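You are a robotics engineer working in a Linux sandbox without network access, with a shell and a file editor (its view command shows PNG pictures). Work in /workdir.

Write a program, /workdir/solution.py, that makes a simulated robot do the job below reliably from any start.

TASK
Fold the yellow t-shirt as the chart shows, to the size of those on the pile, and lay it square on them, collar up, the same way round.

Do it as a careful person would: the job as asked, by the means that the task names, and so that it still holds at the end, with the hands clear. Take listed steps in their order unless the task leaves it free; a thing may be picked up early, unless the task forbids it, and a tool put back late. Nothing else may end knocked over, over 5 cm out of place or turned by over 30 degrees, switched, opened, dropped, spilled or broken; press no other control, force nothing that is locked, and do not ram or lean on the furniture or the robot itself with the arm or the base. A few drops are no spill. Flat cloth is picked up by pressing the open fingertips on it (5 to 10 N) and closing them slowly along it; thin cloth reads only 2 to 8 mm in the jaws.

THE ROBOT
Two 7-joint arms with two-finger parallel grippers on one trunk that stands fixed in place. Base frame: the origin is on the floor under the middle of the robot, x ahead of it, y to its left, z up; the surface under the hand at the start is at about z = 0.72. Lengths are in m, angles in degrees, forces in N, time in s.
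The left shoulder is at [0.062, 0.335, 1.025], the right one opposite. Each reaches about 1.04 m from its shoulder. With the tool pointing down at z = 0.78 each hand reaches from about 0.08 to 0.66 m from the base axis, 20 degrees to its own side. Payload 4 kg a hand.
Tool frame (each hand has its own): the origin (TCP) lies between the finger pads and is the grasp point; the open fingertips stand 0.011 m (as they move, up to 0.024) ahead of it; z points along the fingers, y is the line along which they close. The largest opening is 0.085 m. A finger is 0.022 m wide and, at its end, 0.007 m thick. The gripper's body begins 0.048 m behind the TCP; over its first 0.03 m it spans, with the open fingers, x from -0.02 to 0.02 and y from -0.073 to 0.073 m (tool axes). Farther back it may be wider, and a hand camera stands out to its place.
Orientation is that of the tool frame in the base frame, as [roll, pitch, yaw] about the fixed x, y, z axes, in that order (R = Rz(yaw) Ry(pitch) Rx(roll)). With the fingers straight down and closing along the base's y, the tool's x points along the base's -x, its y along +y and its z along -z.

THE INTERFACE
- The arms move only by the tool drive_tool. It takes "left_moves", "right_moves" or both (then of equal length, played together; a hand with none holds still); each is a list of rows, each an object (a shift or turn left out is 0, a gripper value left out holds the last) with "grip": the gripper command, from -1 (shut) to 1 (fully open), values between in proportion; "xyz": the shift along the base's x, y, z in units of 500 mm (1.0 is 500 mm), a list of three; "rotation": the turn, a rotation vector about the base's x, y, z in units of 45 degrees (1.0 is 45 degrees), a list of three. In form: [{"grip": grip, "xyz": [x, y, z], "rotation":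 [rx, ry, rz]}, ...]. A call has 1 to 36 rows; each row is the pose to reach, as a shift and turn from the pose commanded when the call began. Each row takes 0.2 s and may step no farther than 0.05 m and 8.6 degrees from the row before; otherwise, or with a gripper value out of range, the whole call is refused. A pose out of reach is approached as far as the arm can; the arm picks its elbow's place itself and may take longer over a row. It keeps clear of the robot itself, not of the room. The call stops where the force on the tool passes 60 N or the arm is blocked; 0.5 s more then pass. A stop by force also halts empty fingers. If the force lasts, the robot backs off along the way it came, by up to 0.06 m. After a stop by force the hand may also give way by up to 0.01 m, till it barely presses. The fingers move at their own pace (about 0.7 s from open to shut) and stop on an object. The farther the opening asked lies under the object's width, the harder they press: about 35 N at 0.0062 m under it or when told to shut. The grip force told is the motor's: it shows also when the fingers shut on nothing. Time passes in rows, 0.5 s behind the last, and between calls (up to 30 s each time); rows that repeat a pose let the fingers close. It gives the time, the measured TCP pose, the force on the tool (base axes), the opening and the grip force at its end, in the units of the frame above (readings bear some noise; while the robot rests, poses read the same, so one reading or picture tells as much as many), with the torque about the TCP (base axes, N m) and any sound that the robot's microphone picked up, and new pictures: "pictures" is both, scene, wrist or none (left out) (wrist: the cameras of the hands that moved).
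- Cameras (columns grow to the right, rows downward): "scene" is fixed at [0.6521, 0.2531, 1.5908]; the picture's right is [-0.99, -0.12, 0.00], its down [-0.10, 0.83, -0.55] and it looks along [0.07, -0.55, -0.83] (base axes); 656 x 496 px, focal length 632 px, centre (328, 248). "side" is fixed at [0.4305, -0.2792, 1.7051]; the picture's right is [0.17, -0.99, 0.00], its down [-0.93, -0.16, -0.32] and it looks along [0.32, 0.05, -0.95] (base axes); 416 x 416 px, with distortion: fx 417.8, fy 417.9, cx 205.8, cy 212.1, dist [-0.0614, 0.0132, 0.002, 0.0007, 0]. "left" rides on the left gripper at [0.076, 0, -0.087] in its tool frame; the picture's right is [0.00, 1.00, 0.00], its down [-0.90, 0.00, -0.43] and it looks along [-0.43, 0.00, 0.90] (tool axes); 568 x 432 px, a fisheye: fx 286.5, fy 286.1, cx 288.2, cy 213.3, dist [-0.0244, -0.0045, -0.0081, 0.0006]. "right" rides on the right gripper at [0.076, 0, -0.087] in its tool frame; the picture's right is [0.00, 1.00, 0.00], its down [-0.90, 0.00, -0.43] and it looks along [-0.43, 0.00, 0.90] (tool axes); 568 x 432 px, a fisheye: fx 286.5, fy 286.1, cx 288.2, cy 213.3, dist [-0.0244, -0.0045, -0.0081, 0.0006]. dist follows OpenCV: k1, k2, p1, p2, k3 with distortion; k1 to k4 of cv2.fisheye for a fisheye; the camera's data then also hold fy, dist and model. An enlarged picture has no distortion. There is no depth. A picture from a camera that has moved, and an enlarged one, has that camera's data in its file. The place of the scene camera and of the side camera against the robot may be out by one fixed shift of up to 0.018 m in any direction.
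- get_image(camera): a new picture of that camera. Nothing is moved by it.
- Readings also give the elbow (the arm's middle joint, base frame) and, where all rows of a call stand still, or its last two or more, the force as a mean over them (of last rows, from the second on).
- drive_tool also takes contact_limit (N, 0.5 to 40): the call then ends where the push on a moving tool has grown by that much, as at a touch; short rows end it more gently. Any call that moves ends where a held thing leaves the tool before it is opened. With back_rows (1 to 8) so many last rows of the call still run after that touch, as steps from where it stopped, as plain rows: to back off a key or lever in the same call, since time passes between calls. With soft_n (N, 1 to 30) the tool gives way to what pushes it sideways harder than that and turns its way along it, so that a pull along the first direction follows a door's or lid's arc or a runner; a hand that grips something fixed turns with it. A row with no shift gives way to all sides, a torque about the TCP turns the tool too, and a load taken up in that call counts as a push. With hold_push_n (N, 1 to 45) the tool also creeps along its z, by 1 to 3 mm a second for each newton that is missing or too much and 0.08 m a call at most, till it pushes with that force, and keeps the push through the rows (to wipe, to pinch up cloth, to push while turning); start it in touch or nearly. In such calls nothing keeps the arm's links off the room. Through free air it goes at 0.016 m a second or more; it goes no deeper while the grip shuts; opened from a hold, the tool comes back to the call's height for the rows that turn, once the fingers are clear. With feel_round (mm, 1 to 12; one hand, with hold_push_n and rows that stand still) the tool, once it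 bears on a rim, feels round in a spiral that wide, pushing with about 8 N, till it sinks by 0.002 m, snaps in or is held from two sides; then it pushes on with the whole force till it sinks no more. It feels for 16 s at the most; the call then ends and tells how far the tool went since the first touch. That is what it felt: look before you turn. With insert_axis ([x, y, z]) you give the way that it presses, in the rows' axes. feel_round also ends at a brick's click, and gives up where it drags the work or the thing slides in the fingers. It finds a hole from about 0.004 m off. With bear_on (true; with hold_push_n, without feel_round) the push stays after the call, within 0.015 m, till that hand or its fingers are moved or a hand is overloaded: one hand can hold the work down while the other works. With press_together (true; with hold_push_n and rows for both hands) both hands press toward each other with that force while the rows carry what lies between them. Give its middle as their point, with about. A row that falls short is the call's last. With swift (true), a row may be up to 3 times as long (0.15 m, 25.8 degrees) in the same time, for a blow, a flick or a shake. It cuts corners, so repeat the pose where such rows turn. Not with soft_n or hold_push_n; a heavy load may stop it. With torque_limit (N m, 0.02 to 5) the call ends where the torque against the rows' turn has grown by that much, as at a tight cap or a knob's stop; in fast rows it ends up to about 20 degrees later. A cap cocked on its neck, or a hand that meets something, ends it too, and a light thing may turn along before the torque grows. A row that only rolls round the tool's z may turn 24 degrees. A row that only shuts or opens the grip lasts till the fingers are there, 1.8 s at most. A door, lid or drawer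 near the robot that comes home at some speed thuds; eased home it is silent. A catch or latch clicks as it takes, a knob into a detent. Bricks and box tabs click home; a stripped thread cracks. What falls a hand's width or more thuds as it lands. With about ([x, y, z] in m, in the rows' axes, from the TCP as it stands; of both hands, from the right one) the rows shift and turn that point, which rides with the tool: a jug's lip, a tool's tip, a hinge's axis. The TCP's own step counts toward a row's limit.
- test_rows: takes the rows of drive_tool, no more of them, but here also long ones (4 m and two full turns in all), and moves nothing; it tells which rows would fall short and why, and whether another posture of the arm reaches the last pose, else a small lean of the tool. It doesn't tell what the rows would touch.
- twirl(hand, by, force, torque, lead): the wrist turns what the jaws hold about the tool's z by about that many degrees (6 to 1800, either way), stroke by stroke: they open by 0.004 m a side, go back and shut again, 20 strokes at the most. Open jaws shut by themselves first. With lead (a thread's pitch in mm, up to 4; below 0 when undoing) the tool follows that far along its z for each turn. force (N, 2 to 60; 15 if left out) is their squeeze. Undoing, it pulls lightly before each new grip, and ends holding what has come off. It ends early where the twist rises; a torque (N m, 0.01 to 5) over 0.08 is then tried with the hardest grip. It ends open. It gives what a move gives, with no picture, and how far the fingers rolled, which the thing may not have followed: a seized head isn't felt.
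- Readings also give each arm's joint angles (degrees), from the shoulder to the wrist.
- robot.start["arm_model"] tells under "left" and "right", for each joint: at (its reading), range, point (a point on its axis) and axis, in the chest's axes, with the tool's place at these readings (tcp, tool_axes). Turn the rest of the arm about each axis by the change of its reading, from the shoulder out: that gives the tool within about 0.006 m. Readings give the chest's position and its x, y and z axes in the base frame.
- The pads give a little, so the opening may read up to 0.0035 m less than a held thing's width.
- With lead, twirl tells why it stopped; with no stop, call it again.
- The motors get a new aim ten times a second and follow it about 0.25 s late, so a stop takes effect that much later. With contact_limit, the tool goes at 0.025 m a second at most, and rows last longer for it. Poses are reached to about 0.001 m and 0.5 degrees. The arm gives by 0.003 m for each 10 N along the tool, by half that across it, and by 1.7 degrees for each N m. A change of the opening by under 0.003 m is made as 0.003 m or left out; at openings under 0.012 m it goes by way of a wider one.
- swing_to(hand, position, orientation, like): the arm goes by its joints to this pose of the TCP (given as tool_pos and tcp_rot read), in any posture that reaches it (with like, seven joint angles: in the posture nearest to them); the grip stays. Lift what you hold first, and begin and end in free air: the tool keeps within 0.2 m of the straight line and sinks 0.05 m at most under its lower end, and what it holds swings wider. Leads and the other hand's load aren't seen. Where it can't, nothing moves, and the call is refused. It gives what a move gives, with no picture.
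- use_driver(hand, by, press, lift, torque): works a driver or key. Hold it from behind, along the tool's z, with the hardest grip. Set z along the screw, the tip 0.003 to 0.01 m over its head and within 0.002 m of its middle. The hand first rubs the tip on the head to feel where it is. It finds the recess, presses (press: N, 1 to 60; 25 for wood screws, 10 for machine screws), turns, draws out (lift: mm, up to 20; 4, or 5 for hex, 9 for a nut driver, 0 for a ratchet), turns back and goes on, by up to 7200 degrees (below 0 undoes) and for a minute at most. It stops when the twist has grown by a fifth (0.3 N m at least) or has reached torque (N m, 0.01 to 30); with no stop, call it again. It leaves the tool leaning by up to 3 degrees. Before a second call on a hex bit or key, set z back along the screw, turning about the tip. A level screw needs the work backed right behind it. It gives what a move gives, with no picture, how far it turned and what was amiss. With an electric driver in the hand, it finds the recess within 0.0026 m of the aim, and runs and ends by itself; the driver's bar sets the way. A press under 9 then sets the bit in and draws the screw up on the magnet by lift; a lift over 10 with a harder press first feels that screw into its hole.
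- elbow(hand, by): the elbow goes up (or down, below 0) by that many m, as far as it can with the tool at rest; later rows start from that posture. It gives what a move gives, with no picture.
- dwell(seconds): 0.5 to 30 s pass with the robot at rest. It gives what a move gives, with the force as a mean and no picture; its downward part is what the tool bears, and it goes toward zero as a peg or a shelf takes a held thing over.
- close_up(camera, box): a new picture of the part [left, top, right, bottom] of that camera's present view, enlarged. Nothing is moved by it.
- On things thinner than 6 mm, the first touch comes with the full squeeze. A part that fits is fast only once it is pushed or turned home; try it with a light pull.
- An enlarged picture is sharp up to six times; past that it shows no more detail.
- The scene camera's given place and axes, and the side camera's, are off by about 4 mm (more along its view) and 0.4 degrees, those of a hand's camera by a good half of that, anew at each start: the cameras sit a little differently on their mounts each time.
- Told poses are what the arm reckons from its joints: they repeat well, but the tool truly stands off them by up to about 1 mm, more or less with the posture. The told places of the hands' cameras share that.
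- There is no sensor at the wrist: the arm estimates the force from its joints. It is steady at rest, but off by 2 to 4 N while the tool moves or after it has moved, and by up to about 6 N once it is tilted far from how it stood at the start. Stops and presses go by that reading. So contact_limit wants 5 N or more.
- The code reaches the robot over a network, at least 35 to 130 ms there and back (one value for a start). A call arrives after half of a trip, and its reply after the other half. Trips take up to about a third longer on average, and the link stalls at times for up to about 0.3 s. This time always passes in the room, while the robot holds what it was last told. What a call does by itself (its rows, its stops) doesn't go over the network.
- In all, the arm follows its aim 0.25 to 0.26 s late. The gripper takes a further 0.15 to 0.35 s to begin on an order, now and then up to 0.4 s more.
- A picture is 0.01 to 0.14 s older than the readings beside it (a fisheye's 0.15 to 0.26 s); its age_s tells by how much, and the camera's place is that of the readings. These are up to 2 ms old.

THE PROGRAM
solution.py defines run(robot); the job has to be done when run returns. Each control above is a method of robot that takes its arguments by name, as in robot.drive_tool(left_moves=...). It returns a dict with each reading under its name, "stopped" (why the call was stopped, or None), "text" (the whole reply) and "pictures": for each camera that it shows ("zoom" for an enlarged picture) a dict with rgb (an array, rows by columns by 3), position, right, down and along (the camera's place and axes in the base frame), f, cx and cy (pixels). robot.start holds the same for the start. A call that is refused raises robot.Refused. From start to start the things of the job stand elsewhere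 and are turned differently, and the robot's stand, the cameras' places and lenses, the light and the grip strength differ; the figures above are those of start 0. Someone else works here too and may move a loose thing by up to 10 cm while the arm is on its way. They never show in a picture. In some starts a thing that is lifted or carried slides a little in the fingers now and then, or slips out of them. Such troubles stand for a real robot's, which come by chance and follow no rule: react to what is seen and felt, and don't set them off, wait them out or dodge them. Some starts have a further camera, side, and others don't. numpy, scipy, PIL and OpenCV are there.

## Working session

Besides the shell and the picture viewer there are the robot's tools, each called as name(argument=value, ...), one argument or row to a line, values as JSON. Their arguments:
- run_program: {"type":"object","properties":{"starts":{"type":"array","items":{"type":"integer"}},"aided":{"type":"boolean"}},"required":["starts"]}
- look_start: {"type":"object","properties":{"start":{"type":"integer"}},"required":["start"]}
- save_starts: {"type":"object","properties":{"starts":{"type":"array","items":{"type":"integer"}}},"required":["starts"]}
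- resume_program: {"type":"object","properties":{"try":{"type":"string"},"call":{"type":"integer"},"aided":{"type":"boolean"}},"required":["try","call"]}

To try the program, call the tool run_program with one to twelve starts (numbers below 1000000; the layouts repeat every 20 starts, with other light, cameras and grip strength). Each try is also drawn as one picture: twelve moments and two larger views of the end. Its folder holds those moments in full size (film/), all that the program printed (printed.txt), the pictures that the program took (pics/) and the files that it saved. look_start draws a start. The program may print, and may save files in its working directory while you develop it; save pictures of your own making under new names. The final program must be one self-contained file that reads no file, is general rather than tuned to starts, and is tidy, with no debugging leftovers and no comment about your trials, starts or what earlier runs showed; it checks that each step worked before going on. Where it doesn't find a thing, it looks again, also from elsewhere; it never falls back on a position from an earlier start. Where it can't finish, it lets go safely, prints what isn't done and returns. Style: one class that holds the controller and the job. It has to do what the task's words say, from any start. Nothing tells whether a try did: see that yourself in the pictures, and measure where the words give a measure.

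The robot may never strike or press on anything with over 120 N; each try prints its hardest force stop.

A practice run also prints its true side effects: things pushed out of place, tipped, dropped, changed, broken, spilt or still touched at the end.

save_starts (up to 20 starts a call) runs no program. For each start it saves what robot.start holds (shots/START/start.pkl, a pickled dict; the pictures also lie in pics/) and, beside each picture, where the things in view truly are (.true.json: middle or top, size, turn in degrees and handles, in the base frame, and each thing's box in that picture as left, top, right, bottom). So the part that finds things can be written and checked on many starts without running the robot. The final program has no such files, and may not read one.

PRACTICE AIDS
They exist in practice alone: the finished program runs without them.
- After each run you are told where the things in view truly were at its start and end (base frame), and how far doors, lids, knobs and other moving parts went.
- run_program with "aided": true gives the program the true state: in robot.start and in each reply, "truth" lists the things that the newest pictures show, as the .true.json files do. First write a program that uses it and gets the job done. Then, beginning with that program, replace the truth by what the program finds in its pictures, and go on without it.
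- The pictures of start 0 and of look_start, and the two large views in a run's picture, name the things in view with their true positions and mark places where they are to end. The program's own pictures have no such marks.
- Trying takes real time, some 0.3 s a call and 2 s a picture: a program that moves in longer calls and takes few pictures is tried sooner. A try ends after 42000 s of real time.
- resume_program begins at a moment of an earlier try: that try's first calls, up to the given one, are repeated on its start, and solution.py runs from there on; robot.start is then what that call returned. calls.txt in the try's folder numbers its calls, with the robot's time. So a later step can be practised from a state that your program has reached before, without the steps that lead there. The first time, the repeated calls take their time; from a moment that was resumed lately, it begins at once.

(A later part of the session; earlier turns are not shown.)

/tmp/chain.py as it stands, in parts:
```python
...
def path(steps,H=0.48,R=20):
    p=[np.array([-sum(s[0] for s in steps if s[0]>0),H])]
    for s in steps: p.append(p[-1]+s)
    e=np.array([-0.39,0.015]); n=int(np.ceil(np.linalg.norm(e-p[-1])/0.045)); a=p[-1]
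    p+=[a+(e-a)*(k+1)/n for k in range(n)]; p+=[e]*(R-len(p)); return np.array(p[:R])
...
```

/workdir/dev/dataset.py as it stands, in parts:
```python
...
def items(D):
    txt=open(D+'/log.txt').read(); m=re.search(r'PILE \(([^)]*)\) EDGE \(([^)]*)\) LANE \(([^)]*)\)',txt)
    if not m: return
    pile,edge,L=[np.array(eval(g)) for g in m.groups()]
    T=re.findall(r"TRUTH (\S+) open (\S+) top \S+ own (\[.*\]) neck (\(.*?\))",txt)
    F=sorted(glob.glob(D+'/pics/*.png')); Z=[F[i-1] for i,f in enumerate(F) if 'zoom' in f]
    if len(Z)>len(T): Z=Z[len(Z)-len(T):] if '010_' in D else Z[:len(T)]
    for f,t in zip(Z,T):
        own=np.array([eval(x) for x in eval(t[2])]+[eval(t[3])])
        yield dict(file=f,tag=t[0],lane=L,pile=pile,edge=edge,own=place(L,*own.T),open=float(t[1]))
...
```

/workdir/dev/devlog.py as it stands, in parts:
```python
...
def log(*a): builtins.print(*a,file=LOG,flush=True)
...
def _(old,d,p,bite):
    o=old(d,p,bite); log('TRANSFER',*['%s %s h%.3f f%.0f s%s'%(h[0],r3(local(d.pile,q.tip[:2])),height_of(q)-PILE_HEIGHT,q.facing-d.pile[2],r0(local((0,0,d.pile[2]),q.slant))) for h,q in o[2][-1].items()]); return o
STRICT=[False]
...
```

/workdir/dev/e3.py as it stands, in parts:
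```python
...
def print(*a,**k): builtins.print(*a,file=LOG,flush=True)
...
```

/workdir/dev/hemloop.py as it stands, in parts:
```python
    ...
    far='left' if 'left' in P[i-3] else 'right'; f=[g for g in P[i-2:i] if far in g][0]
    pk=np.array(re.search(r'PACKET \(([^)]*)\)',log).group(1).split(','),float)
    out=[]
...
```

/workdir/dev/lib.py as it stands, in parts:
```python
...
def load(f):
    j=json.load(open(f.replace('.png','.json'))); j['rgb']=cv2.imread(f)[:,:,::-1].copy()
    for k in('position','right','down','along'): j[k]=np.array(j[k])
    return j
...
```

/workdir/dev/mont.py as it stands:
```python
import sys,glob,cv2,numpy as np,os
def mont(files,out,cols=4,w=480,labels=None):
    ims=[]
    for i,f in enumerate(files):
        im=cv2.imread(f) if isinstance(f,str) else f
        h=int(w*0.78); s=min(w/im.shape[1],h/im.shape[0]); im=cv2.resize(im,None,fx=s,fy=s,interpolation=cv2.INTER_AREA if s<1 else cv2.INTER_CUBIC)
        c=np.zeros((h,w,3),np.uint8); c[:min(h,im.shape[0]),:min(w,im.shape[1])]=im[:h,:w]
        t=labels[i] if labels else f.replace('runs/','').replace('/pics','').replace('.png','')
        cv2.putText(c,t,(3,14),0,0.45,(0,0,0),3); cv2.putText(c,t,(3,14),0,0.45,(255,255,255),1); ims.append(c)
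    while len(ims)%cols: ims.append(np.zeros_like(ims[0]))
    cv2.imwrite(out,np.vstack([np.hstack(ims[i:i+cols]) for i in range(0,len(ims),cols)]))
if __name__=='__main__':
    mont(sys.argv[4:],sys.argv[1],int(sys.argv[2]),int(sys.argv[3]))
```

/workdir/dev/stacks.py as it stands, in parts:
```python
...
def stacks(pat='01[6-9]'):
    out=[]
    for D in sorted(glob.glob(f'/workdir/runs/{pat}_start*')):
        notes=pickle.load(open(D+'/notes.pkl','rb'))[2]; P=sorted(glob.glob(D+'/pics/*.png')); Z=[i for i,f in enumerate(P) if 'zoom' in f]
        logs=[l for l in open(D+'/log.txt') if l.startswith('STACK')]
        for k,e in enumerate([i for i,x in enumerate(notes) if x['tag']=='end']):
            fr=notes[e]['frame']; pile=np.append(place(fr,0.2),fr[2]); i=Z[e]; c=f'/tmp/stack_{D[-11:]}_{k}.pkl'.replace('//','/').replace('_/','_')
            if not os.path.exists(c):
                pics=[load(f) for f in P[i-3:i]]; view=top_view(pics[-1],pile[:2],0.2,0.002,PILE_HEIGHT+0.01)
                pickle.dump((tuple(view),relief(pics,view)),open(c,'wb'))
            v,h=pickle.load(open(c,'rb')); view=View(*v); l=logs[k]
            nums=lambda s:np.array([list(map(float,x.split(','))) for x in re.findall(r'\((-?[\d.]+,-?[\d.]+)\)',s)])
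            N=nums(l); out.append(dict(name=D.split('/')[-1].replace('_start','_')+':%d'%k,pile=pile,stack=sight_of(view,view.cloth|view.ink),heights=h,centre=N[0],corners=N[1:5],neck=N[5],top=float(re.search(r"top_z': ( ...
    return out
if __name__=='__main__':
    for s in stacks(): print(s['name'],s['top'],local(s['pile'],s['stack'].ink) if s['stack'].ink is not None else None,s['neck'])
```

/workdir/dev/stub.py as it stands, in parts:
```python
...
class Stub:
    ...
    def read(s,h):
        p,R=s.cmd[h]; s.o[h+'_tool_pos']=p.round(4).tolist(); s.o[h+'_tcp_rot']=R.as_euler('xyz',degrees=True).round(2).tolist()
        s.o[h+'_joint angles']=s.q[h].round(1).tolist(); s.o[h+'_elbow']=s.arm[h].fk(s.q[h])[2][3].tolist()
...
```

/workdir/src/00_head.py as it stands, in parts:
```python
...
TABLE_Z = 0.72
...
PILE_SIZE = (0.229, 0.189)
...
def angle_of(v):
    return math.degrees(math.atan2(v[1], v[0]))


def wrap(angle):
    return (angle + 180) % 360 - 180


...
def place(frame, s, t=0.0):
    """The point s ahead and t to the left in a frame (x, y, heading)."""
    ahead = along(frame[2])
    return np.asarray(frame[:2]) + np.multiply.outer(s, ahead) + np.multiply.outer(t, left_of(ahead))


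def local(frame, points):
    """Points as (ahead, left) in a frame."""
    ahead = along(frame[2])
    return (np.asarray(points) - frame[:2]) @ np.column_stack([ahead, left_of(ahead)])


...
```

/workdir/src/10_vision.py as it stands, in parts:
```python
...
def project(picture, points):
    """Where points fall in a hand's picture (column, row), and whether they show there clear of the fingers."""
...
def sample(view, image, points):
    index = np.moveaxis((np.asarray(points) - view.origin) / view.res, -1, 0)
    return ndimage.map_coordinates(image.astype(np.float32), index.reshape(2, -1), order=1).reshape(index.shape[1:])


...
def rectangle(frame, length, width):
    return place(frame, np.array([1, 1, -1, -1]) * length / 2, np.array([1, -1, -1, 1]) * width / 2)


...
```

```bash
cd /workdir; cat dev/lib.py | head -40; cat dev/ends3.py; python3 dev/stacks.py
```

```text
import glob,json,pickle,sys,time,re,os
for f in sorted(glob.glob('/workdir/src/[0-8]*.py')): pass
exec(''.join(open(f).read() for f in sorted(glob.glob('/workdir/src/[0-8]*.py'))))
sys.path.insert(0,'/workdir/dev')
from mont import mont
np.set_printoptions(suppress=True,linewidth=200,precision=3)
def load(f):
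    j=json.load(open(f.replace('.png','.json'))); j['rgb']=cv2.imread(f)[:,:,::-1].copy()
    for k in('position','right','down','along'): j[k]=np.array(j[k])
    return j
def rgbview(p,centre,half,res,height=0.002):
    o=np.asarray(centre,float)-half; st=np.arange(round(2*half/res)+1)*res
    x,y=np.meshgrid(o[0]+st,o[1]+st,indexing='ij'); c,r,seen=project(p,np.dstack([x,y,np.full_like(x,TABLE_Z+height)]))
    return cv2.remap(p['rgb'][:,:,::-1].copy(),c.astype('f4'),r.astype('f4'),cv2.INTER_CUBIC)
def poly(im,view,pts,col,closed=True,th=1):
    cv2.polylines(im,[np.round(16*(np.asarray(pts)-view.origin)/view.res).astype(np.int32)[:,::-1].copy()],closed,col,th,cv2.LINE_AA,4)
def upright(im): return im[::-1,::-1].copy()
def bare():
    d=ShirtFolder.__new__(ShirtFolder); return d
import sys; sys.path.insert(0,'/workdir/dev')
import ends; from ends import *
def sheet(run,specs,W=300):
    out=[]
    for sp in specs:
        n,_,k=sp.partition(':'); end_sheet(run,[n],W); im=cv2.imread('/tmp/a.png')
        for j in map(int,k or '0'):
            if (j+1)*W<=im.shape[1]: out.append(im[:,j*W:(j+1)*W])
    cv2.imwrite('/tmp/a.png',np.hstack(out))
sheet(sys.argv[1],sys.argv[2:])
016_22:0 0.808 [-0.057  0.032] [ 0.089 -0.015]
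016_24:0 0.826 [-0.058  0.025] [ 0.051 -0.016]
016_25:0 0.821 [-0.059  0.037] [0.047 0.002]
016_32:0 0.802 [-0.072  0.033] [0.081 0.011]
016_63:0 0.819 [-0.053  0.039] [ 0.085 -0.009]
017_39:0 0.799 [-0.06   0.038] [ 0.095 -0.001]
017_39:1 0.798 [-0.052  0.037] [0.1 0. ]
017_39:2 0.822 [0.037 0.022] [0.134 0.009]
017_39:3 0.809 [0.033 0.027] [0.134 0.009]
017_44:0 0.823 None [-0.031 -0.088]
017_44:1 0.821 None [-0.028 -0.087]
017_44:2 0.838 None [ 0.078 -0.084]
017_50:0 0.798 [-0.058  0.037] [ 0.089 -0.024]
017_50:1 0.799 [-0.029  0.032] [ 0.107 -0.027]
017_50:2 0.809 [0.119 0.025] [ 0.131 -0.018]
017_50:3 0.809 [0.119 0.024] [ 0.131 -0.018]
017_53:0 0.818 [-0.043  0.026] [0.103 0.017]
017_55:0 0.806 [-0.055  0.038] [0.093 0.006]
017_55:1 0.817 [0.056 0.03 ] [0.127 0.009]
017_55:2 0.816 [-0.058  0.023] [ 0.14 -0.  ]
017_55:3 0.816 [-0.058  0.026] [ 0.14 -0.  ]
017_60:0 0.818 [-0.048  0.01 ] [ 0.06  -0.005]
017_60:1 0.824 [-0.056  0.023] [ 0.139 -0.022]
017_60:2 0.813 [-0.055  0.023] [ 0.143 -0.027]
017_60:3 0.813 [-0.056  0.023] [ 0.143 -0.027]
```

```bash
cd /workdir; cat > dev/stackview.py <<'E'
import sys; sys.path.insert(0,'/workdir/dev')
from stacks import *
def tile(s,W=260):
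    p=load(s['pics'][-1]); pile=s['pile']; st=np.linspace(0.17,-0.17,W)
    S,T=np.meshgrid(st,st,indexing='ij'); xy=place(pile,S,T)
    c,r,_=project(p,np.dstack([xy,np.full(S.shape,TABLE_Z+0.06)])); im=cv2.remap(p['rgb'][:,:,::-1].copy(),c.astype('f4'),r.astype('f4'),cv2.INTER_CUBIC)
    h=sample(s['stack'].view,s['heights'],xy); hm=cv2.applyColorMap(np.uint8(np.clip((h-0.03)/0.07,0,1)*255),cv2.COLORMAP_TURBO)
    px=lambda P:np.round((0.17-np.asarray(P)[:,::-1])/0.34*(W-1)).astype(np.int32)
    for i in(im,hm):
        cv2.polylines(i,[px(rectangle((0,0,0),*PILE_SIZE))],True,(255,255,255),1); cv2.polylines(i,[px(s['corners'])],True,(0,0,255),1); cv2.circle(i,tuple(map(int,px([s['neck']])[0])),3,(255,0,255),-1)
    cv2.putText(im,s['name']+' %.3f'%s['top'],(2,12),0,.45,(0,0,0),1); return np.vstack([im,hm])
if __name__=='__main__':
    S=[s for s in stacks() if any(re.fullmatch(a,s['name']) for a in sys.argv[1:])]; T=[tile(s) for s in S]; n=6
    while len(T)%n and len(T)>n: T.append(T[0]*0)
    cv2.imwrite('/tmp/a.png',np.vstack([np.hstack(T[i:i+n]) for i in range(0,len(T),n)]))
E
python3 dev/stackview.py '016.*' '017_(39|50):[01]' '017_(53|55|60):0'
```

```text
(no output)
```

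View /tmp/a.png

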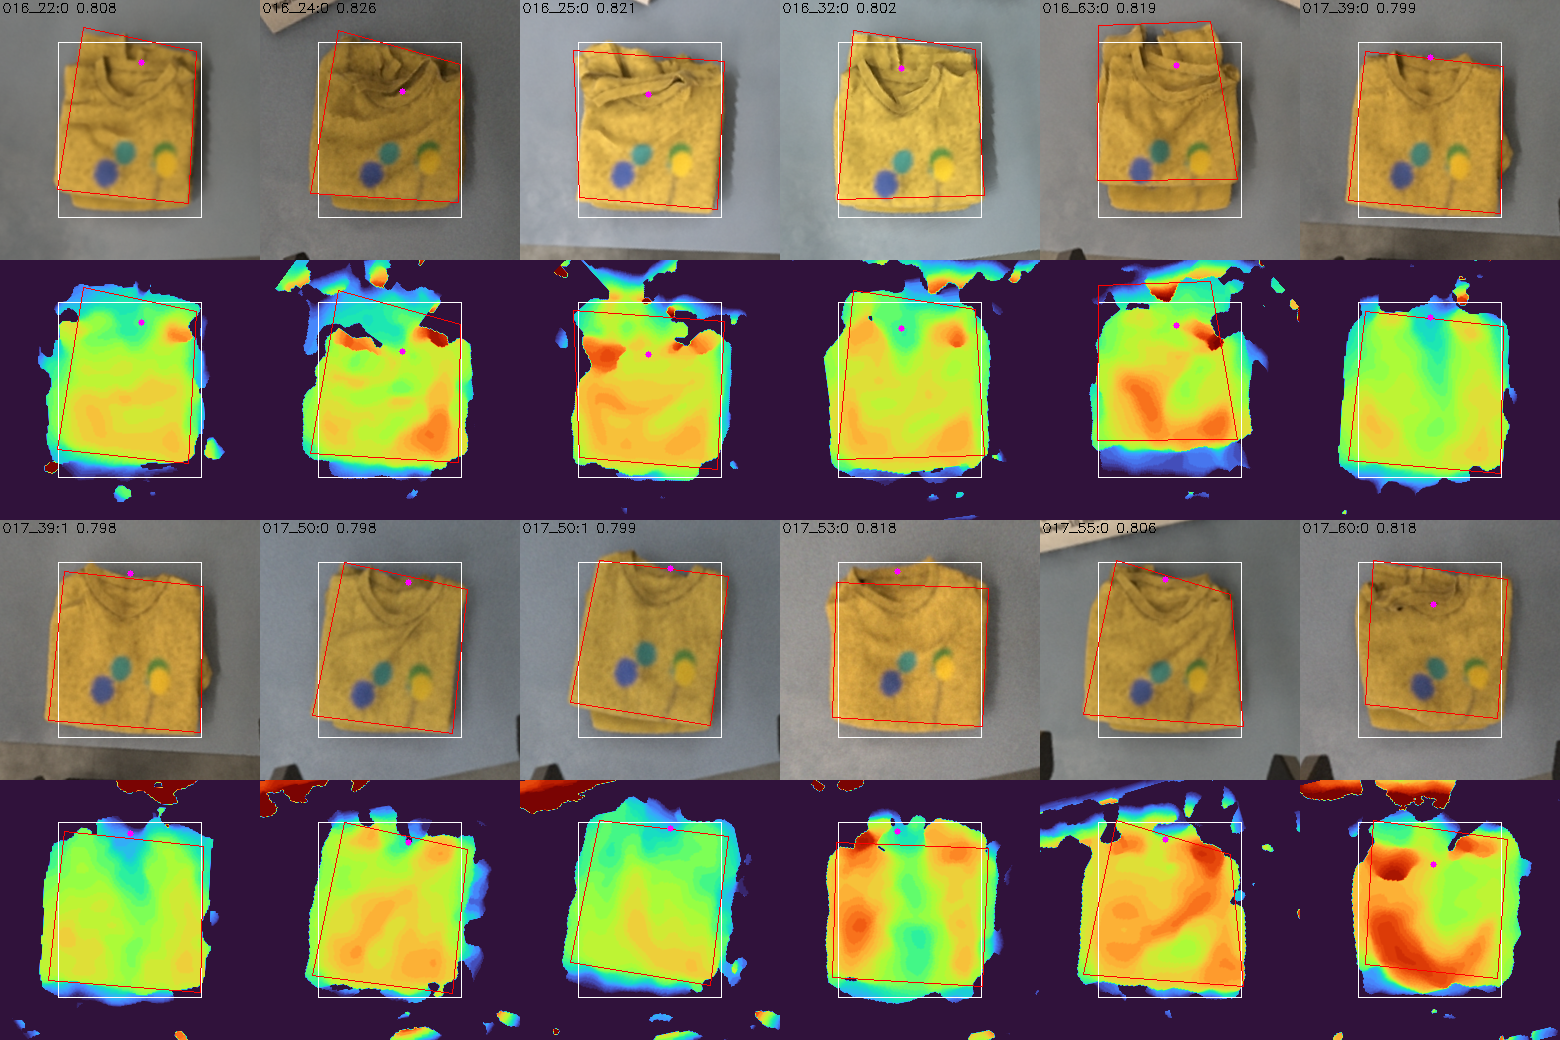

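```bash
cd /workdir; cat > /tmp/rot.py <<'E'
import sys; sys.path.insert(0,'/workdir/dev')
from stacks import *
def quad(C):
    C=np.array(C); c=C.mean(0); o=np.argsort(np.arctan2(*(C-c).T[::-1])); br,fr,fl,bl=C[o]
    return [angle_of(fr-br),angle_of(fl-bl),wrap(angle_of(bl-br)-90),wrap(angle_of(fl-fr)-90)],(br,fr,fl,bl)
for s in stacks():
    if not s['name'].endswith(':0') or '44' in s['name']: continue
    D='/workdir/runs/'+s['name'][:-2].replace('_','_start'); L=open(D+'/log.txt').read().split('\n')
    a,C=quad(s['corners']); print(s['name'],'pile',s['pile'].round(2),'angles R,L,fold,collar',np.round(a),(np.array(C)*1000).round().ravel())
    i=[k for k,l in enumerate(L) if l.startswith('STACK')][0]; print('   ',L[i][L[i].rindex('} ')+2:]); print('   ',[l for l in L if l.startswith('TRANSFER')][0]); print('   ',[l for l in L if l.startswith('PACKET')][-1])
    lane=np.array(list(map(float,re.search(r'LANE \(([^)]*)\)',[l for l in L if 'LANE' in l][-1]).group(1).split(','))))
    P=np.array(list(map(float,re.search(r'PACKET \(([^)]*)\)',[l for l in L if l.startswith('PACKET')][-1]).group(1).split(','))))
    T=[l for l in L if l.startswith('TRUTH yaw')][-1]; N=np.array([list(map(float,x.split(','))) for x in re.findall(r'\((-?[\d.]+,-?[\d.]+)\)',T)])
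    print('    own in packet frame',(local(P,place(lane,*N.T))*1000).round().ravel())
E
python3 /tmp/rot.py
```

```text
016_22:0 pile [ 0.72 -0.04 -2.92] angles R,L,fold,collar [ -3.  -9.  -6. -12.] [-96. -77. 103. -87. 134.  61. -78.  95.]
    [('(.001,-.002)', 0), ('(.012,-.014)', -3)]
    TRANSFER l (.043,.072) h0.016 f90 s(10,-18) r (.043,-.073) h0.016 f90 s(2,27)
    PACKET (.714,.264,171.500) (.211,.180) over (5,3,7,3)
    own in packet frame [110.   5.  88.  38.  24.  71.  -5.  24. 111.  18.]
016_24:0 pile [  0.4   -0.59 -54.03] angles R,L,fold,collar [ -1. -10.  -4. -15.] [-95. -90.  86. -92. 130.  68. -83. 105.]
    [('(-.000,-.002)', -1), ('(.010,-.014)', -3)]
    TRANSFER l (.026,.082) h0.045 f-90 s(61,-18) r (.042,-.082) h0.016 f-90 s(-9,14)
    PACKET (.675,-.249,190.500) (.213,.205) over (4,4,10,7)
    own in packet frame [110. -71.  69.  64.  36.  61. -15.  13. 105.   2.]
016_25:0 pile [  0.45  -0.46 -42.88] angles R,L,fold,collar [-3.  3. -5. -4.] [-105.  -88.   90.  -98.  104.  101.  -89.   92.]
    [('(.005,-.003)', 0), ('(.017,-.009)', -2)]
    TRANSFER l (.053,.081) h0.016 f-90 s(37,-27) r (.053,-.079) h0.016 f-90 s(-10,15)
    PACKET (.681,-.220,193.000) (.218,.191) over (2,13,12,3)
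    own in packet frame [ 87. -88.  73.  46.  18.  82. -19. -28. 106.  -8.]
016_32:0 pile [ 0.72 -0.13 -7.64] angles R,L,fold,collar [ 4. -5.  1. -9.] [-86. -98. 106. -86. 131.  74. -91.  95.]
    [('(.004,.001)', 1), ('(.015,-.014)', -2)]
    TRANSFER l (.042,.081) h0.016 f-90 s(15,-25) r (.042,-.081) h0.016 f-90 s(1,15)
    PACKET (.706,.196,181.000) (.200,.192) over (2,6,12,3)
    own in packet frame [110. -44.  95.  24.   5.  14.  19. -79.  93. -14.]
016_63:0 pile [  0.52  -0.57 -40.44] angles R,L,fold,collar [10. -0.  0.  2.] [-65. -89. 142. -53. 137.  94. -66.  95.]
    [('(.000,.002)', 0), ('(.013,-.003)', -3)]
    TRANSFER l (.035,.069) h0.047 f-90 s(62,-26) r (.053,-.079) h0.016 f-90 s(-12,14)
    PACKET (.727,-.336,194.500) (.212,.189) over (3,3,9,3)
    own in packet frame [110. -47. 100.  45.  27. -27.   5. -58. 105.   1.]
017_39:0 pile [ 0.62 -0.15  2.97] angles R,L,fold,collar [-1. -6. -5. -6.] [-110.  -92.   84.  -96.  103.   85.  -93.  107.]
    [('(.004,-.003)', 0), ('(.017,-.009)', -2)]
    TRANSFER l (.034,.074) h0.016 f-90 s(-10,-26) r (.035,-.068) h0.016 f-90 s(-11,13)
    PACKET (.653,.164,177.500) (.221,.200) over (3,2,11,16)
    own in packet frame [ 91. -20.  75.  43. -12. 101.  -9.  -1. 111.   1.]
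017_50:0 pile [  0.67  -0.32 -11.81] angles R,L,fold,collar [ -6. -12.  -7. -13.] [-109.  -82.   79. -102.  115.   60.  -86.  102.]
    [('(-.001,-.005)', 0), ('(.010,-.016)', -3)]
    TRANSFER l (.035,.063) h0.016 f-90 s(26,-34) r (.034,-.065) h0.016 f-90 s(-9,13)
    PACKET (.646,.061,180.000) (.221,.185) over (6,2,12,2)
    own in packet frame [ 86. -16.  64.  57.  13.  43.  -5. -27. 108.   8.]
017_53:0 pile [  0.45  -0.52 -56.18] angles R,L,fold,collar [-3. -2. -3. -2.] [-100.  -95.   81. -103.   89.   96.  -88.  102.]
    [('(.000,.002)', 0), ('(.011,-.010)', -3)]
    TRANSFER l (.026,.089) h0.030 f-90 s(51,-16) r (.034,-.085) h0.016 f-90 s(-9,13)
    PACKET (.680,-.243,191.000) (.228,.195) over (2,6,13,3)
    own in packet frame [ 63. -65.  64.  38.  63.  66.   1. -49. 114. -27.]
017_55:0 pile [  0.73   0.06 -16.5 ] angles R,L,fold,collar [  5. -12.  -4. -17.] [-101.  -96.   73.  -80.  118.   70.  -85.  113.]
    [('(-.001,.002)', 0), ('(.009,-.006)', -3)]
    TRANSFER r (.035,-.061) h0.016 f90 s(-6,30) l (.035,.064) h0.016 f90 s(13,-12)
    PACKET (.652,.367,168.000) (.215,.194) over (4,5,7,6)
    own in packet frame [ 97. -40.  44.  48.  47.  -2.  16. -52. 109.  -6.]
017_60:0 pile [  0.69  -0.45 -14.1 ] angles R,L,fold,collar [-4. -3. -6. -8.] [ -90.  -89.   93. -102.  117.   74.  -72.   85.]
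    [('(.003,.004)', -1), ('(.014,-.006)', -3)]
    TRANSFER l (.026,.076) h0.030 f-90 s(47,-41) r (.035,-.072) h0.016 f-90 s(-0,12)
    PACKET (.657,.006,179.000) (.225,.203) over (5,4,12,0)
    own in packet frame [ 74. -47.  75.  27.  46. -20.  24. -90. 113. -11.]
```

```bash
cd /workdir; for n in 39 50 53 55 60; do grep -m1 STACK runs/017_start$n/log.txt | cut -c1-500; grep -m1 OVER runs/017_start$n/log.txt; done; ls shots | head -3; cat shots/0/pics/*scene*.true.json | head -c 2500
```

```text
STACK end centre (-.008,-.001) corners ['(.103,.085)', '(-.093,.107)', '(-.110,-.092)', '(.084,-.096)'] neck (.095,-.001) {'top_z': 0.799, 'lies_open': 0.29} [('(.004,-.003)', 0), ('(.017,-.009)', -2)]
OVER (-0,14,-10,18) True H (58,66,72,74,76)
STACK end centre (-.007,-.002) corners ['(-.086,.102)', '(-.109,-.082)', '(.079,-.102)', '(.115,.060)'] neck (.089,-.024) {'top_z': 0.798, 'lies_open': 0.26} [('(-.001,-.005)', 0), ('(.010,-.016)', -3)]
OVER (-6,7,-1,10) True H (64,72,78,78,80)
STACK end centre (-.003,.003) corners ['(-.088,.102)', '(-.100,-.095)', '(.081,-.103)', '(.089,.096)'] neck (.103,.017) {'top_z': 0.818, 'lies_open': 0.28} [('(.000,.002)', 0), ('(.011,-.010)', -3)]
OVER (-6,10,10,17) True H (58,72,80,91,96)
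STACK end centre (-.004,.007) corners ['(-.085,.113)', '(-.101,-.096)', '(.073,-.080)', '(.118,.070)'] neck (.093,.006) {'top_z': 0.806, 'lies_open': 0.27} [('(-.001,.002)', 0), ('(.009,-.006)', -3)]
OVER (-5,0,-0,21) True H (68,76,82,90,92)
STACK end centre (.007,.003) corners ['(-.072,.085)', '(-.090,-.089)', '(.093,-.102)', '(.117,.074)'] neck (.060,-.005) {'top_z': 0.818, 'lies_open': 0.26} [('(.003,.004)', -1), ('(.014,-.006)', -3)]
OVER (-7,16,2,4) True H (64,74,88,94,96)
0
1
10
{"time_s": 0.0, "things": [{"name": "yellow t-shirt", "centre": [0.665, -0.122, 0.746], "corners": [[0.715, -0.019, 0.728], [0.56, -0.07, 0.725], [0.585, -0.185, 0.743], [0.749, -0.227, 0.727]], "top_z": 0.793, "own_corners": [[0.681, -0.131, 0.721], [0.656, -0.069, 0.721], [0.64, -0.03, 0.725], [0.719, -0.205, 0.721]], "lies_open": 0.24, "neck": [0.682, -0.008, 0.721], "box": [289, 288, 419, 464]}, {"name": "folded yellow t-shirt", "centre": [0.693, -0.445, 0.751], "size": [0.189, 0.229, 0.021], "yaw": -105.0, "tilt": 0, "foot_top_z": [0.741, 0.762], "box": [275, 130, 419, 235]}, {"name": "folded yellow t-shirt", "centre": [0.701, -0.457, 0.73], "size": [0.189, 0.229, 0.021], "yaw": -107.0, "tilt": 0, "foot_top_z": [0.718, 0.742], "box": [274, 185, 387, 239]}]}
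```

```bash
cd /workdir; grep -h -B3 -A2 '!!' runs/01[4-7]_start*/log.txt | grep -v 'slide' | grep -A0 '!!' | cut -c1-420; grep -n -B6 -A6 '!!' runs/017_start48/log.txt | cut -c1-260
```

```text
  !! ['(.708,-.323,.775)'] stopped in row 2 (right hand): the held thing left the tool; the commanded pose is now the measured one | right joints allow a turn about the tool's z of: [340.0, -60.0] stopped in row 2 (right hand): the held thing left the tool; the commanded pose is now the measured one
--
  !! ['(.638,.046,.777)'] stopped in row 2 (left hand): the held thing left the tool; the commanded pose is now the measured one | left joints allow a turn about the tool's z of: [330.0, -70.0] stopped in row 2 (left hand): the held thing left the tool; the commanded pose is now the measured one
--
  !! ['(.635,.036,.777)'] stopped in row 2 (left hand): the held thing left the tool; the commanded pose is now the measured one | left joints allow a turn about the tool's z of: [340.0, -60.0] stopped in row 2 (left hand): the held thing left the tool; the commanded pose is now the measured one
--
  !! ['(.636,.416,.777)'] stopped in row 2 (left hand): the held thing left the tool; the commanded pose is now the measured one | left joints allow a turn about the tool's z of: [340.0, -80.0] stopped in row 2 (left hand): the held thing left the tool; the commanded pose is now the measured one
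--
  !! ['(.657,-.002,.774)'] stopped in row 2 (left hand): the held thing left the tool; the commanded pose is now the measured one | left joints allow a turn about the tool's z of: [330.0, -50.0] stopped in row 2 (left hand): the held thing left the tool; the commanded pose is now the measured one
--
  !! ['(.653,.007,.774)'] stopped in row 2 (left hand): the held thing left the tool; the commanded pose is now the measured one | left joints allow a turn about the tool's z of: [330.0, -60.0] stopped in row 2 (left hand): the held thing left the tool; the commanded pose is now the measured one
--
  !! ['(1.177,.360,1.050)', '(.549,-.102,1.040)'] None | left hand out of reach, approached as far as the arm can: row 9 (row 9: joint 4 at its end (1 is at the shoulder); short by 0.046 m and 3.0 degrees) left joints allow a turn about the tool's z of: [180.0, -170.0] right joints allow a turn about the tool's z of: [190.0, -220.0]
--
  !! ['(.885,.478,1.124)', '(.505,-.004,1.114)'] None | left hand out of reach, approached as far as the arm can: row 4 (row 4: joint 4 at its end (1 is at the shoulder); short by 0.005 m and 0.0 degrees) left joints allow a turn about the tool's z of: [170.0, -170.0] right joints allow a turn about the tool's z of: [190.0, -220.0]
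--
  !! ['(1.176,.360,1.050)', '(.549,-.102,1.040)'] None | left hand out of reach, approached as far as the arm can: row 9 (row 9: joint 4 at its end (1 is at the shoulder); short by 0.046 m and 3.0 degrees) left joints allow a turn about the tool's z of: [180.0, -170.0] right joints allow a turn about the tool's z of: [190.0, -220.0]
--
  !! ['(.884,.477,1.123)', '(.505,-.004,1.115)'] None | left hand out of reach, approached as far as the arm can: row 4 (row 4: joint 4 at its end (1 is at the shoulder); short by 0.005 m and 0.0 degrees) left joints allow a turn about the tool's z of: [180.0, -170.0] right joints allow a turn about the tool's z of: [190.0, -220.0]
--
  !! ['(1.176,.360,1.050)', '(.549,-.102,1.040)'] None | left hand out of reach, approached as far as the arm can: row 9 (row 9: joint 4 at its end (1 is at the shoulder); short by 0.046 m and 3.0 degrees) left joints allow a turn about the tool's z of: [180.0, -170.0] right joints allow a turn about the tool's z of: [190.0, -220.0]
--
  !! ['(.885,.477,1.123)', '(.505,-.004,1.114)'] None | left hand out of reach, approached as far as the arm can: row 4 (row 4: joint 4 at its end (1 is at the shoulder); short by 0.005 m and 0.0 degrees) left joints allow a turn about the tool's z of: [170.0, -170.0] right joints allow a turn about the tool's z of: [190.0, -220.0]
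--
  !! ['(.707,.260,.779)'] stopped in row 2 (left hand): the held thing left the tool; the commanded pose is now the measured one | left joints allow a turn about the tool's z of: [340.0, -60.0] stopped in row 2 (left hand): the held thing left the tool; the commanded pose is now the measured one
--
  !! ['(.646,.391,.778)'] stopped in row 2 (left hand): the held thing left the tool; the commanded pose is now the measured one | left joints allow a turn about the tool's z of: [340.0, -80.0] stopped in row 2 (left hand): the held thing left the tool; the commanded pose is now the measured one
--
  !! ['(.582,.093,1.140)', '(.599,-.355,1.040)'] None | left hand out of reach, approached as far as the arm can: row 1 (row 1: the arm would meet the other arm; short by 0.014 m and 0.0 degrees) left joints allow a turn about the tool's z of: [120.0, -90.0] right joints allow a turn about the tool's z of: [120.0, -280.0]
42-GRIPS r f6 s(44,5) l f6 s(36,4)
43- approach 14r 20s t=94 R(.938,-.075,.758) F(-1,1,-2) w39.6 J(20,75,2,41,23,22,-32) L(.589,-.071,.755) F(0,1,0) w39.6 J(72,59,36,88,5,21,-67)
44- pinch 10r 76s t=97 R(.937,-.059,.730) F(-1,-1,2) w2.4 J(22,78,3,39,22,22,-34) L(.588,-.059,.729) F(1,0,4) w3.6 J(71,61,36,90,4,16,-67)
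45- fold_side 8r 105s t=99 L(.576,.041,.736) F(0,1,1) w3.6 J(72,59,41,114,4,-12,-66) R(.919,.097,.742) F(-1,1,-1) w2.4 J(40,84,30,41,16,4,-61)
46- fold_side 6r 75s t=101 R(.915,.126,.791) F(0,2,-2) w50.0 J(43,81,34,42,14,3,-62) L(.573,.069,.783) F(1,2,0) w50.4 J(70,51,42,118,6,-11,-62)
47- look_from 15r 6s t=102 L(.567,.069,.813) F(0,1,0) w50.4 J(71,48,43,118,7,-8,-61) R(.908,.123,.825) F(0,0,-2) w50.0 J(42,78,31,43,15,4,-60)
48:  !! ['(.582,.093,1.140)', '(.599,-.355,1.040)'] None | left hand out of reach, approached as far as the arm can: row 1 (row 1: the arm would meet the other arm; short by 0.014 m and 0.0 degrees) left joints allow a turn about the tool's z of: [120.0, -90.0
49-SETBACK an arm fell short
50- let_go 5r 7s t=104 L(.567,.068,.864) F(-1,2,-2) w40.4 J(74,39,46,118,9,0,-58) R(.908,.122,.875) F(-1,1,-2) w40.0 J(42,71,28,48,16,5,-57)
51- swing 14s t=108 left True (25,2,5,96,-0,56,0) 
52- swing 21s t=112 right True (9,3,-3,96,0,56,0) 
53- survey 4r 6s t=114 L(.618,.120,1.097) F(0,3,-1) w85.2 J(18,11,-2,101,1,24,-1) R(.644,-.210,1.097) F(-2,-1,-1) w85.2 J(6,11,-6,101,4,23,-3)
54-PILE (.697,-.274,-19.628) EDGE (.484,-.048,-.043) LANE (.545,.110,4.000) (.075,.112,.129,.045,.062) SHIRT (.767,.141)
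```

```bash
cd /workdir; for n in 39 41 44 48 50 53 55 60; do echo == $n; grep -E '^(HOLD|FIT|EDGES|STRIP|SETBACK)' runs/017_start$n/log.txt | cut -c1-170; done
```

```text
== 39
HOLD H lay 0 misses 0 match 0.27 area 0.034
HOLD T lay 1 misses 0 match 0.35 area 0.101
HOLD F lay 2 misses 0 match 0.64 area 0.103
FIT True (.003,.010) 1 err 0.0071 hem 0.014
EDGES -1 ['(154,155,154,156,157,158,165,173,172,163,121)', '(160,159,162,163,163,164,167,205,208,173,94)'] (.026,.159,.335,.210) hem 0.014
EDGES -1 ['(152,153,152,155,155,158,165,171,170,161,115)', '(86,89,92,93,93,94,95,93,96,97,82)'] () hem 0.010
EDGES 1 ['(152,154,153,153,154,154,156,167,165,157,124)', '(85,88,92,93,95,97,98,98,102,103,92)'] (.035,.155,.383,.157) hem 0.017
EDGES 1 ['(86,90,95,97,97,98,96,106,109,95,92)', '(85,90,92,93,95,97,98,98,102,103,88)'] () hem 0.012
STRIP (.732,.282,2.053) (.421,.195) over (4,6,11,18)
SETBACK the shirt is not folded square and to the pile's size
SETBACK the shirt is not folded square and to the pile's size
== 41
HOLD H lay 0 misses 0 match 0.28 area 0.034
HOLD T lay 1 misses 0 match 0.35 area 0.101
HOLD F lay 2 misses 0 match 0.53 area 0.101
FIT False (-.006,.001) -3 err 0.0119 hem 0.030
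HOLD T lay 3 misses 0 match 0.57 area 0.128
FIT False (.045,-.008) -11 err 0.0077 hem 0.042
HOLD F lay 4 misses 0 match 0.74 area 0.127
FIT True (.015,-.013) 1 err 0.0055 hem 0.006
EDGES -1 ['(158,158,158,158,157,156,158,202,211,175,92)', '(152,156,157,158,158,161,189,197,198,189,94)'] (.023,.155,.367,.196) hem 0.006
EDGES -1 ['(155,155,155,155,154,153,155,201,207,173,90)', '(133,144,122,102,91,90,89,88,87,85,76)'] (.037,.150) hem 0.010
EDGES -1 ['(156,156,157,157,156,155,158,204,209,173,90)', '(88,91,96,97,93,90,89,86,86,82,73)'] () hem 0.008
EDGES 1 ['(154,154,155,155,154,153,153,191,208,180,109)', '(89,93,98,99,95,93,92,89,89,86,79)'] (.033,.154,.347,.206) hem 0.014
EDGES 1 ['(98,98,99,99,100,100,99,97,96,94,88)', '(87,91,96,97,95,92,91,89,89,86,78)'] () hem 0.010
STRIP (.823,-.247,16.521) (.422,.189) over (1,6,12,2)
== 44
HOLD H lay 0 misses 0 match 0.28 area 0.034
HOLD T lay 1 misses 0 match 0.42 area 0.097
FIT False (.074,-.175) 37 err 0.0107 hem 0.056
HOLD F lay 2 misses 0 match 0.61 area 0.118
FIT True (-.018,-.008) 8 err 0.0060 hem 0.028
EDGES -1 ['(-24,162,156,155,157,158,180,188,179,152,112)', '(151,153,159,162,162,164,166,214,214,191,92)'] (.032,.150,.348,.211) hem 0.028
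EDGES -1 ['(-20,162,156,156,157,158,182,189,179,152,110)', '(95,96,96,94,92,93,92,89,89,90,87)'] () hem 0.027
EDGES 1 ['(-13,162,155,154,154,155,170,184,174,149,105)', '(95,96,97,96,95,97,96,95,96,97,94)'] (.054,.162,.340,.175) hem 0.027
EDGES 1 ['(80,94,96,98,99,98,93,93,90,90,91)', '(90,92,94,95,95,97,96,95,96,97,94)'] () hem 0.018
STRIP (.791,-.221,25.228) (.416,.189) over (9,3,15,5)
== 48
HOLD H lay 0 misses 0 match 0.27 area 0.033
FIT False (-.052,.030) -3 err 0.0133 hem 0.074
HOLD T lay 1 misses 0 match 0.33 area 0.101
HOLD F lay 2 misses 0 match 0.60 area 0.101
FIT True (.002,-.009) 2 err 0.0079 hem 0.013
EDGES -1 ['(158,158,157,157,157,155,153,189,189,190,120)', '(158,163,163,165,165,165,178,207,204,198,92)'] (.025,.160,.371,.198) hem 0.013
SETBACK an arm fell short
HOLD N lay 0 misses 0 match 0.59 area 0.104
HOLD N lay 1 misses 0 match 0.83 area 0.142
HOLD F lay 2 misses 0 match 0.89 area 0.143
FIT True (-.007,.004) 2 err 0.0079 hem 0.009
EDGES -1 ['(154,156,157,160,164,165,182,190,201,197,123)', '(149,156,159,160,161,161,176,208,201,187,90)'] (.024,.153,.354,.196) hem 0.009
EDGES -1 ['(154,157,157,160,163,165,182,190,202,195,123)', '(93,93,93,91,91,89,87,85,83,83,80)'] () hem 0.009
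EDGES 1 ['(150,155,153,154,155,155,156,174,182,185,126)', '(92,95,96,97,99,99,99,98,99,101,100)'] (.042,.155,.377,.186) hem 0.013
EDGES 1 ['(94,94,96,98,98,98,94,93,91,90,84)', '(91,93,95,97,99,98,98,98,99,101,100)'] () hem 0.007
STRIP (.754,.143,7.256) (.426,.191) over (2,2,12,3)
== 50
HOLD H lay 0 misses 0 match 0.27 area 0.035
HOLD T lay 1 misses 0 match 0.28 area 0.100
HOLD F lay 2 misses 0 match 0.67 area 0.099
FIT True (.003,.009) -1 err 0.0061 hem 0.012
EDGES -1 ['(156,156,155,155,156,159,199,214,204,191,111)', '(153,156,159,161,162,164,167,214,200,179,93)'] (.027,.154,.330,.204) hem 0.012
EDGES -1 ['(154,152,153,153,156,157,199,214,204,189,107)', '(96,96,95,97,96,94,93,91,92,89,85)'] () hem 0.013
EDGES 1 ['(157,157,154,153,154,153,154,207,198,183,114)', '(93,94,97,98,98,97,98,97,100,99,90)'] (.034,.157,.352,.194) hem 0.013
EDGES 1 ['(89,89,87,87,88,87,88,87,86,83,80)', '(89,92,93,94,96,97,96,97,98,99,78)'] () hem 0.007
STRIP (.749,.184,.169) (.419,.183) over (2,1,10,2)
== 53
HOLD H lay 0 misses 0 match 0.28 area 0.034
FIT False (-.060,.013) -0 err 0.0145 hem 0.082
HOLD T lay 1 misses 0 match 0.35 area 0.097
HOLD N lay 2 misses 0 match 0.48 area 0.096
SETBACK the fingers have missed the cloth
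HOLD F lay 3 misses 1 match 0.49 area 0.094
FIT True (-.016,-.009) 3 err 0.0089 hem 0.021
EDGES -1 ['(132,149,150,152,152,151,147,164,164,176,120)', '(126,138,143,145,150,155,182,198,191,171,77)'] (.035,.132,.355,.189) hem 0.021
EDGES -1 ['(132,148,148,150,150,149,143,161,162,175,114)', '(127,138,138,133,120,98,93,92,93,89,62)'] (.039,.135) hem 0.021
EDGES -1 ['(132,148,148,150,150,149,144,162,163,176,114)', '(78,123,114,126,114,90,91,91,92,88,60)'] (.079,.118) hem 0.021
EDGES -1 ['(132,147,148,150,151,149,145,162,164,176,118)', '(84,103,102,103,96,93,91,90,92,88,60)'] () hem 0.020
EDGES 1 ['(123,157,156,154,152,147,140,150,151,156,101)', '(72,94,93,97,96,96,98,101,105,100,76)'] (.043,.154,.395,.161) hem 0.016
EDGES 1 ['(79,87,90,93,97,97,98,96,94,88,77)', '(74,95,95,97,97,96,99,102,106,100,76)'] () hem 0.012
STRIP (.808,-.225,26.518) (.416,.191) over (4,7,13,5)
== 55
HOLD H lay 0 misses 0 match 0.27 area 0.034
HOLD T lay 1 misses 0 match 0.24 area 0.094
HOLD F lay 2 misses 0 match 0.60 area 0.103
FIT True (-.022,-.002) 7 err 0.0077 hem 0.025
EDGES -1 ['(1,145,157,158,155,150,145,159,178,179,130)', '(149,153,155,157,159,161,195,212,204,181,89)'] (.024,.150,.352,.202) hem 0.025
EDGES -1 ['(27,143,155,156,153,148,143,163,176,177,126)', '(84,87,90,98,98,98,96,94,95,92,79)'] () hem 0.023
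EDGES 1 ['(-5,145,157,157,154,147,141,137,171,170,124)', '(80,84,88,98,99,100,99,98,100,99,87)'] (.065,.149,.387,.171) hem 0.026
EDGES 1 ['(-19,145,151,148,134,115,100,94,86,84,75)', '(78,84,88,97,99,99,98,97,99,97,85)'] (.075,.151) hem 0.028
EDGES 1 ['(-19,83,88,96,101,101,97,92,84,83,75)', '(74,80,86,96,98,99,98,97,99,99,89)'] () hem 0.020
STRIP (.697,.413,6.269) (.409,.189) over (12,5,10,8)
== 60
HOLD H lay 0 misses 0 match 0.27 area 0.035
HOLD T lay 1 misses 0 match 0.36 area 0.092
HOLD F lay 2 misses 0 match 0.48 area 0.082
FIT True (-.000,-.017) 2 err 0.0058 hem 0.015
EDGES -1 ['(150,153,159,162,163,161,162,212,221,178,110)', '(150,157,157,158,158,155,191,196,191,169,94)'] (.027,.155,.352,.188) hem 0.015
EDGES -1 ['(149,153,158,160,163,161,162,212,221,176,104)', '(86,95,97,98,100,99,97,96,95,95,76)'] () hem 0.014
EDGES 1 ['(145,147,152,155,156,154,152,199,209,171,107)', '(88,100,102,104,107,107,105,105,105,105,89)'] (.037,.144,.354,.211) hem 0.020
EDGES 1 ['(83,87,89,92,96,98,98,96,97,99,99)', '(86,98,102,104,107,107,107,105,107,107,91)'] () hem 0.016
STRIP (.750,-.007,4.050) (.417,.201) over (5,6,11,3)
```

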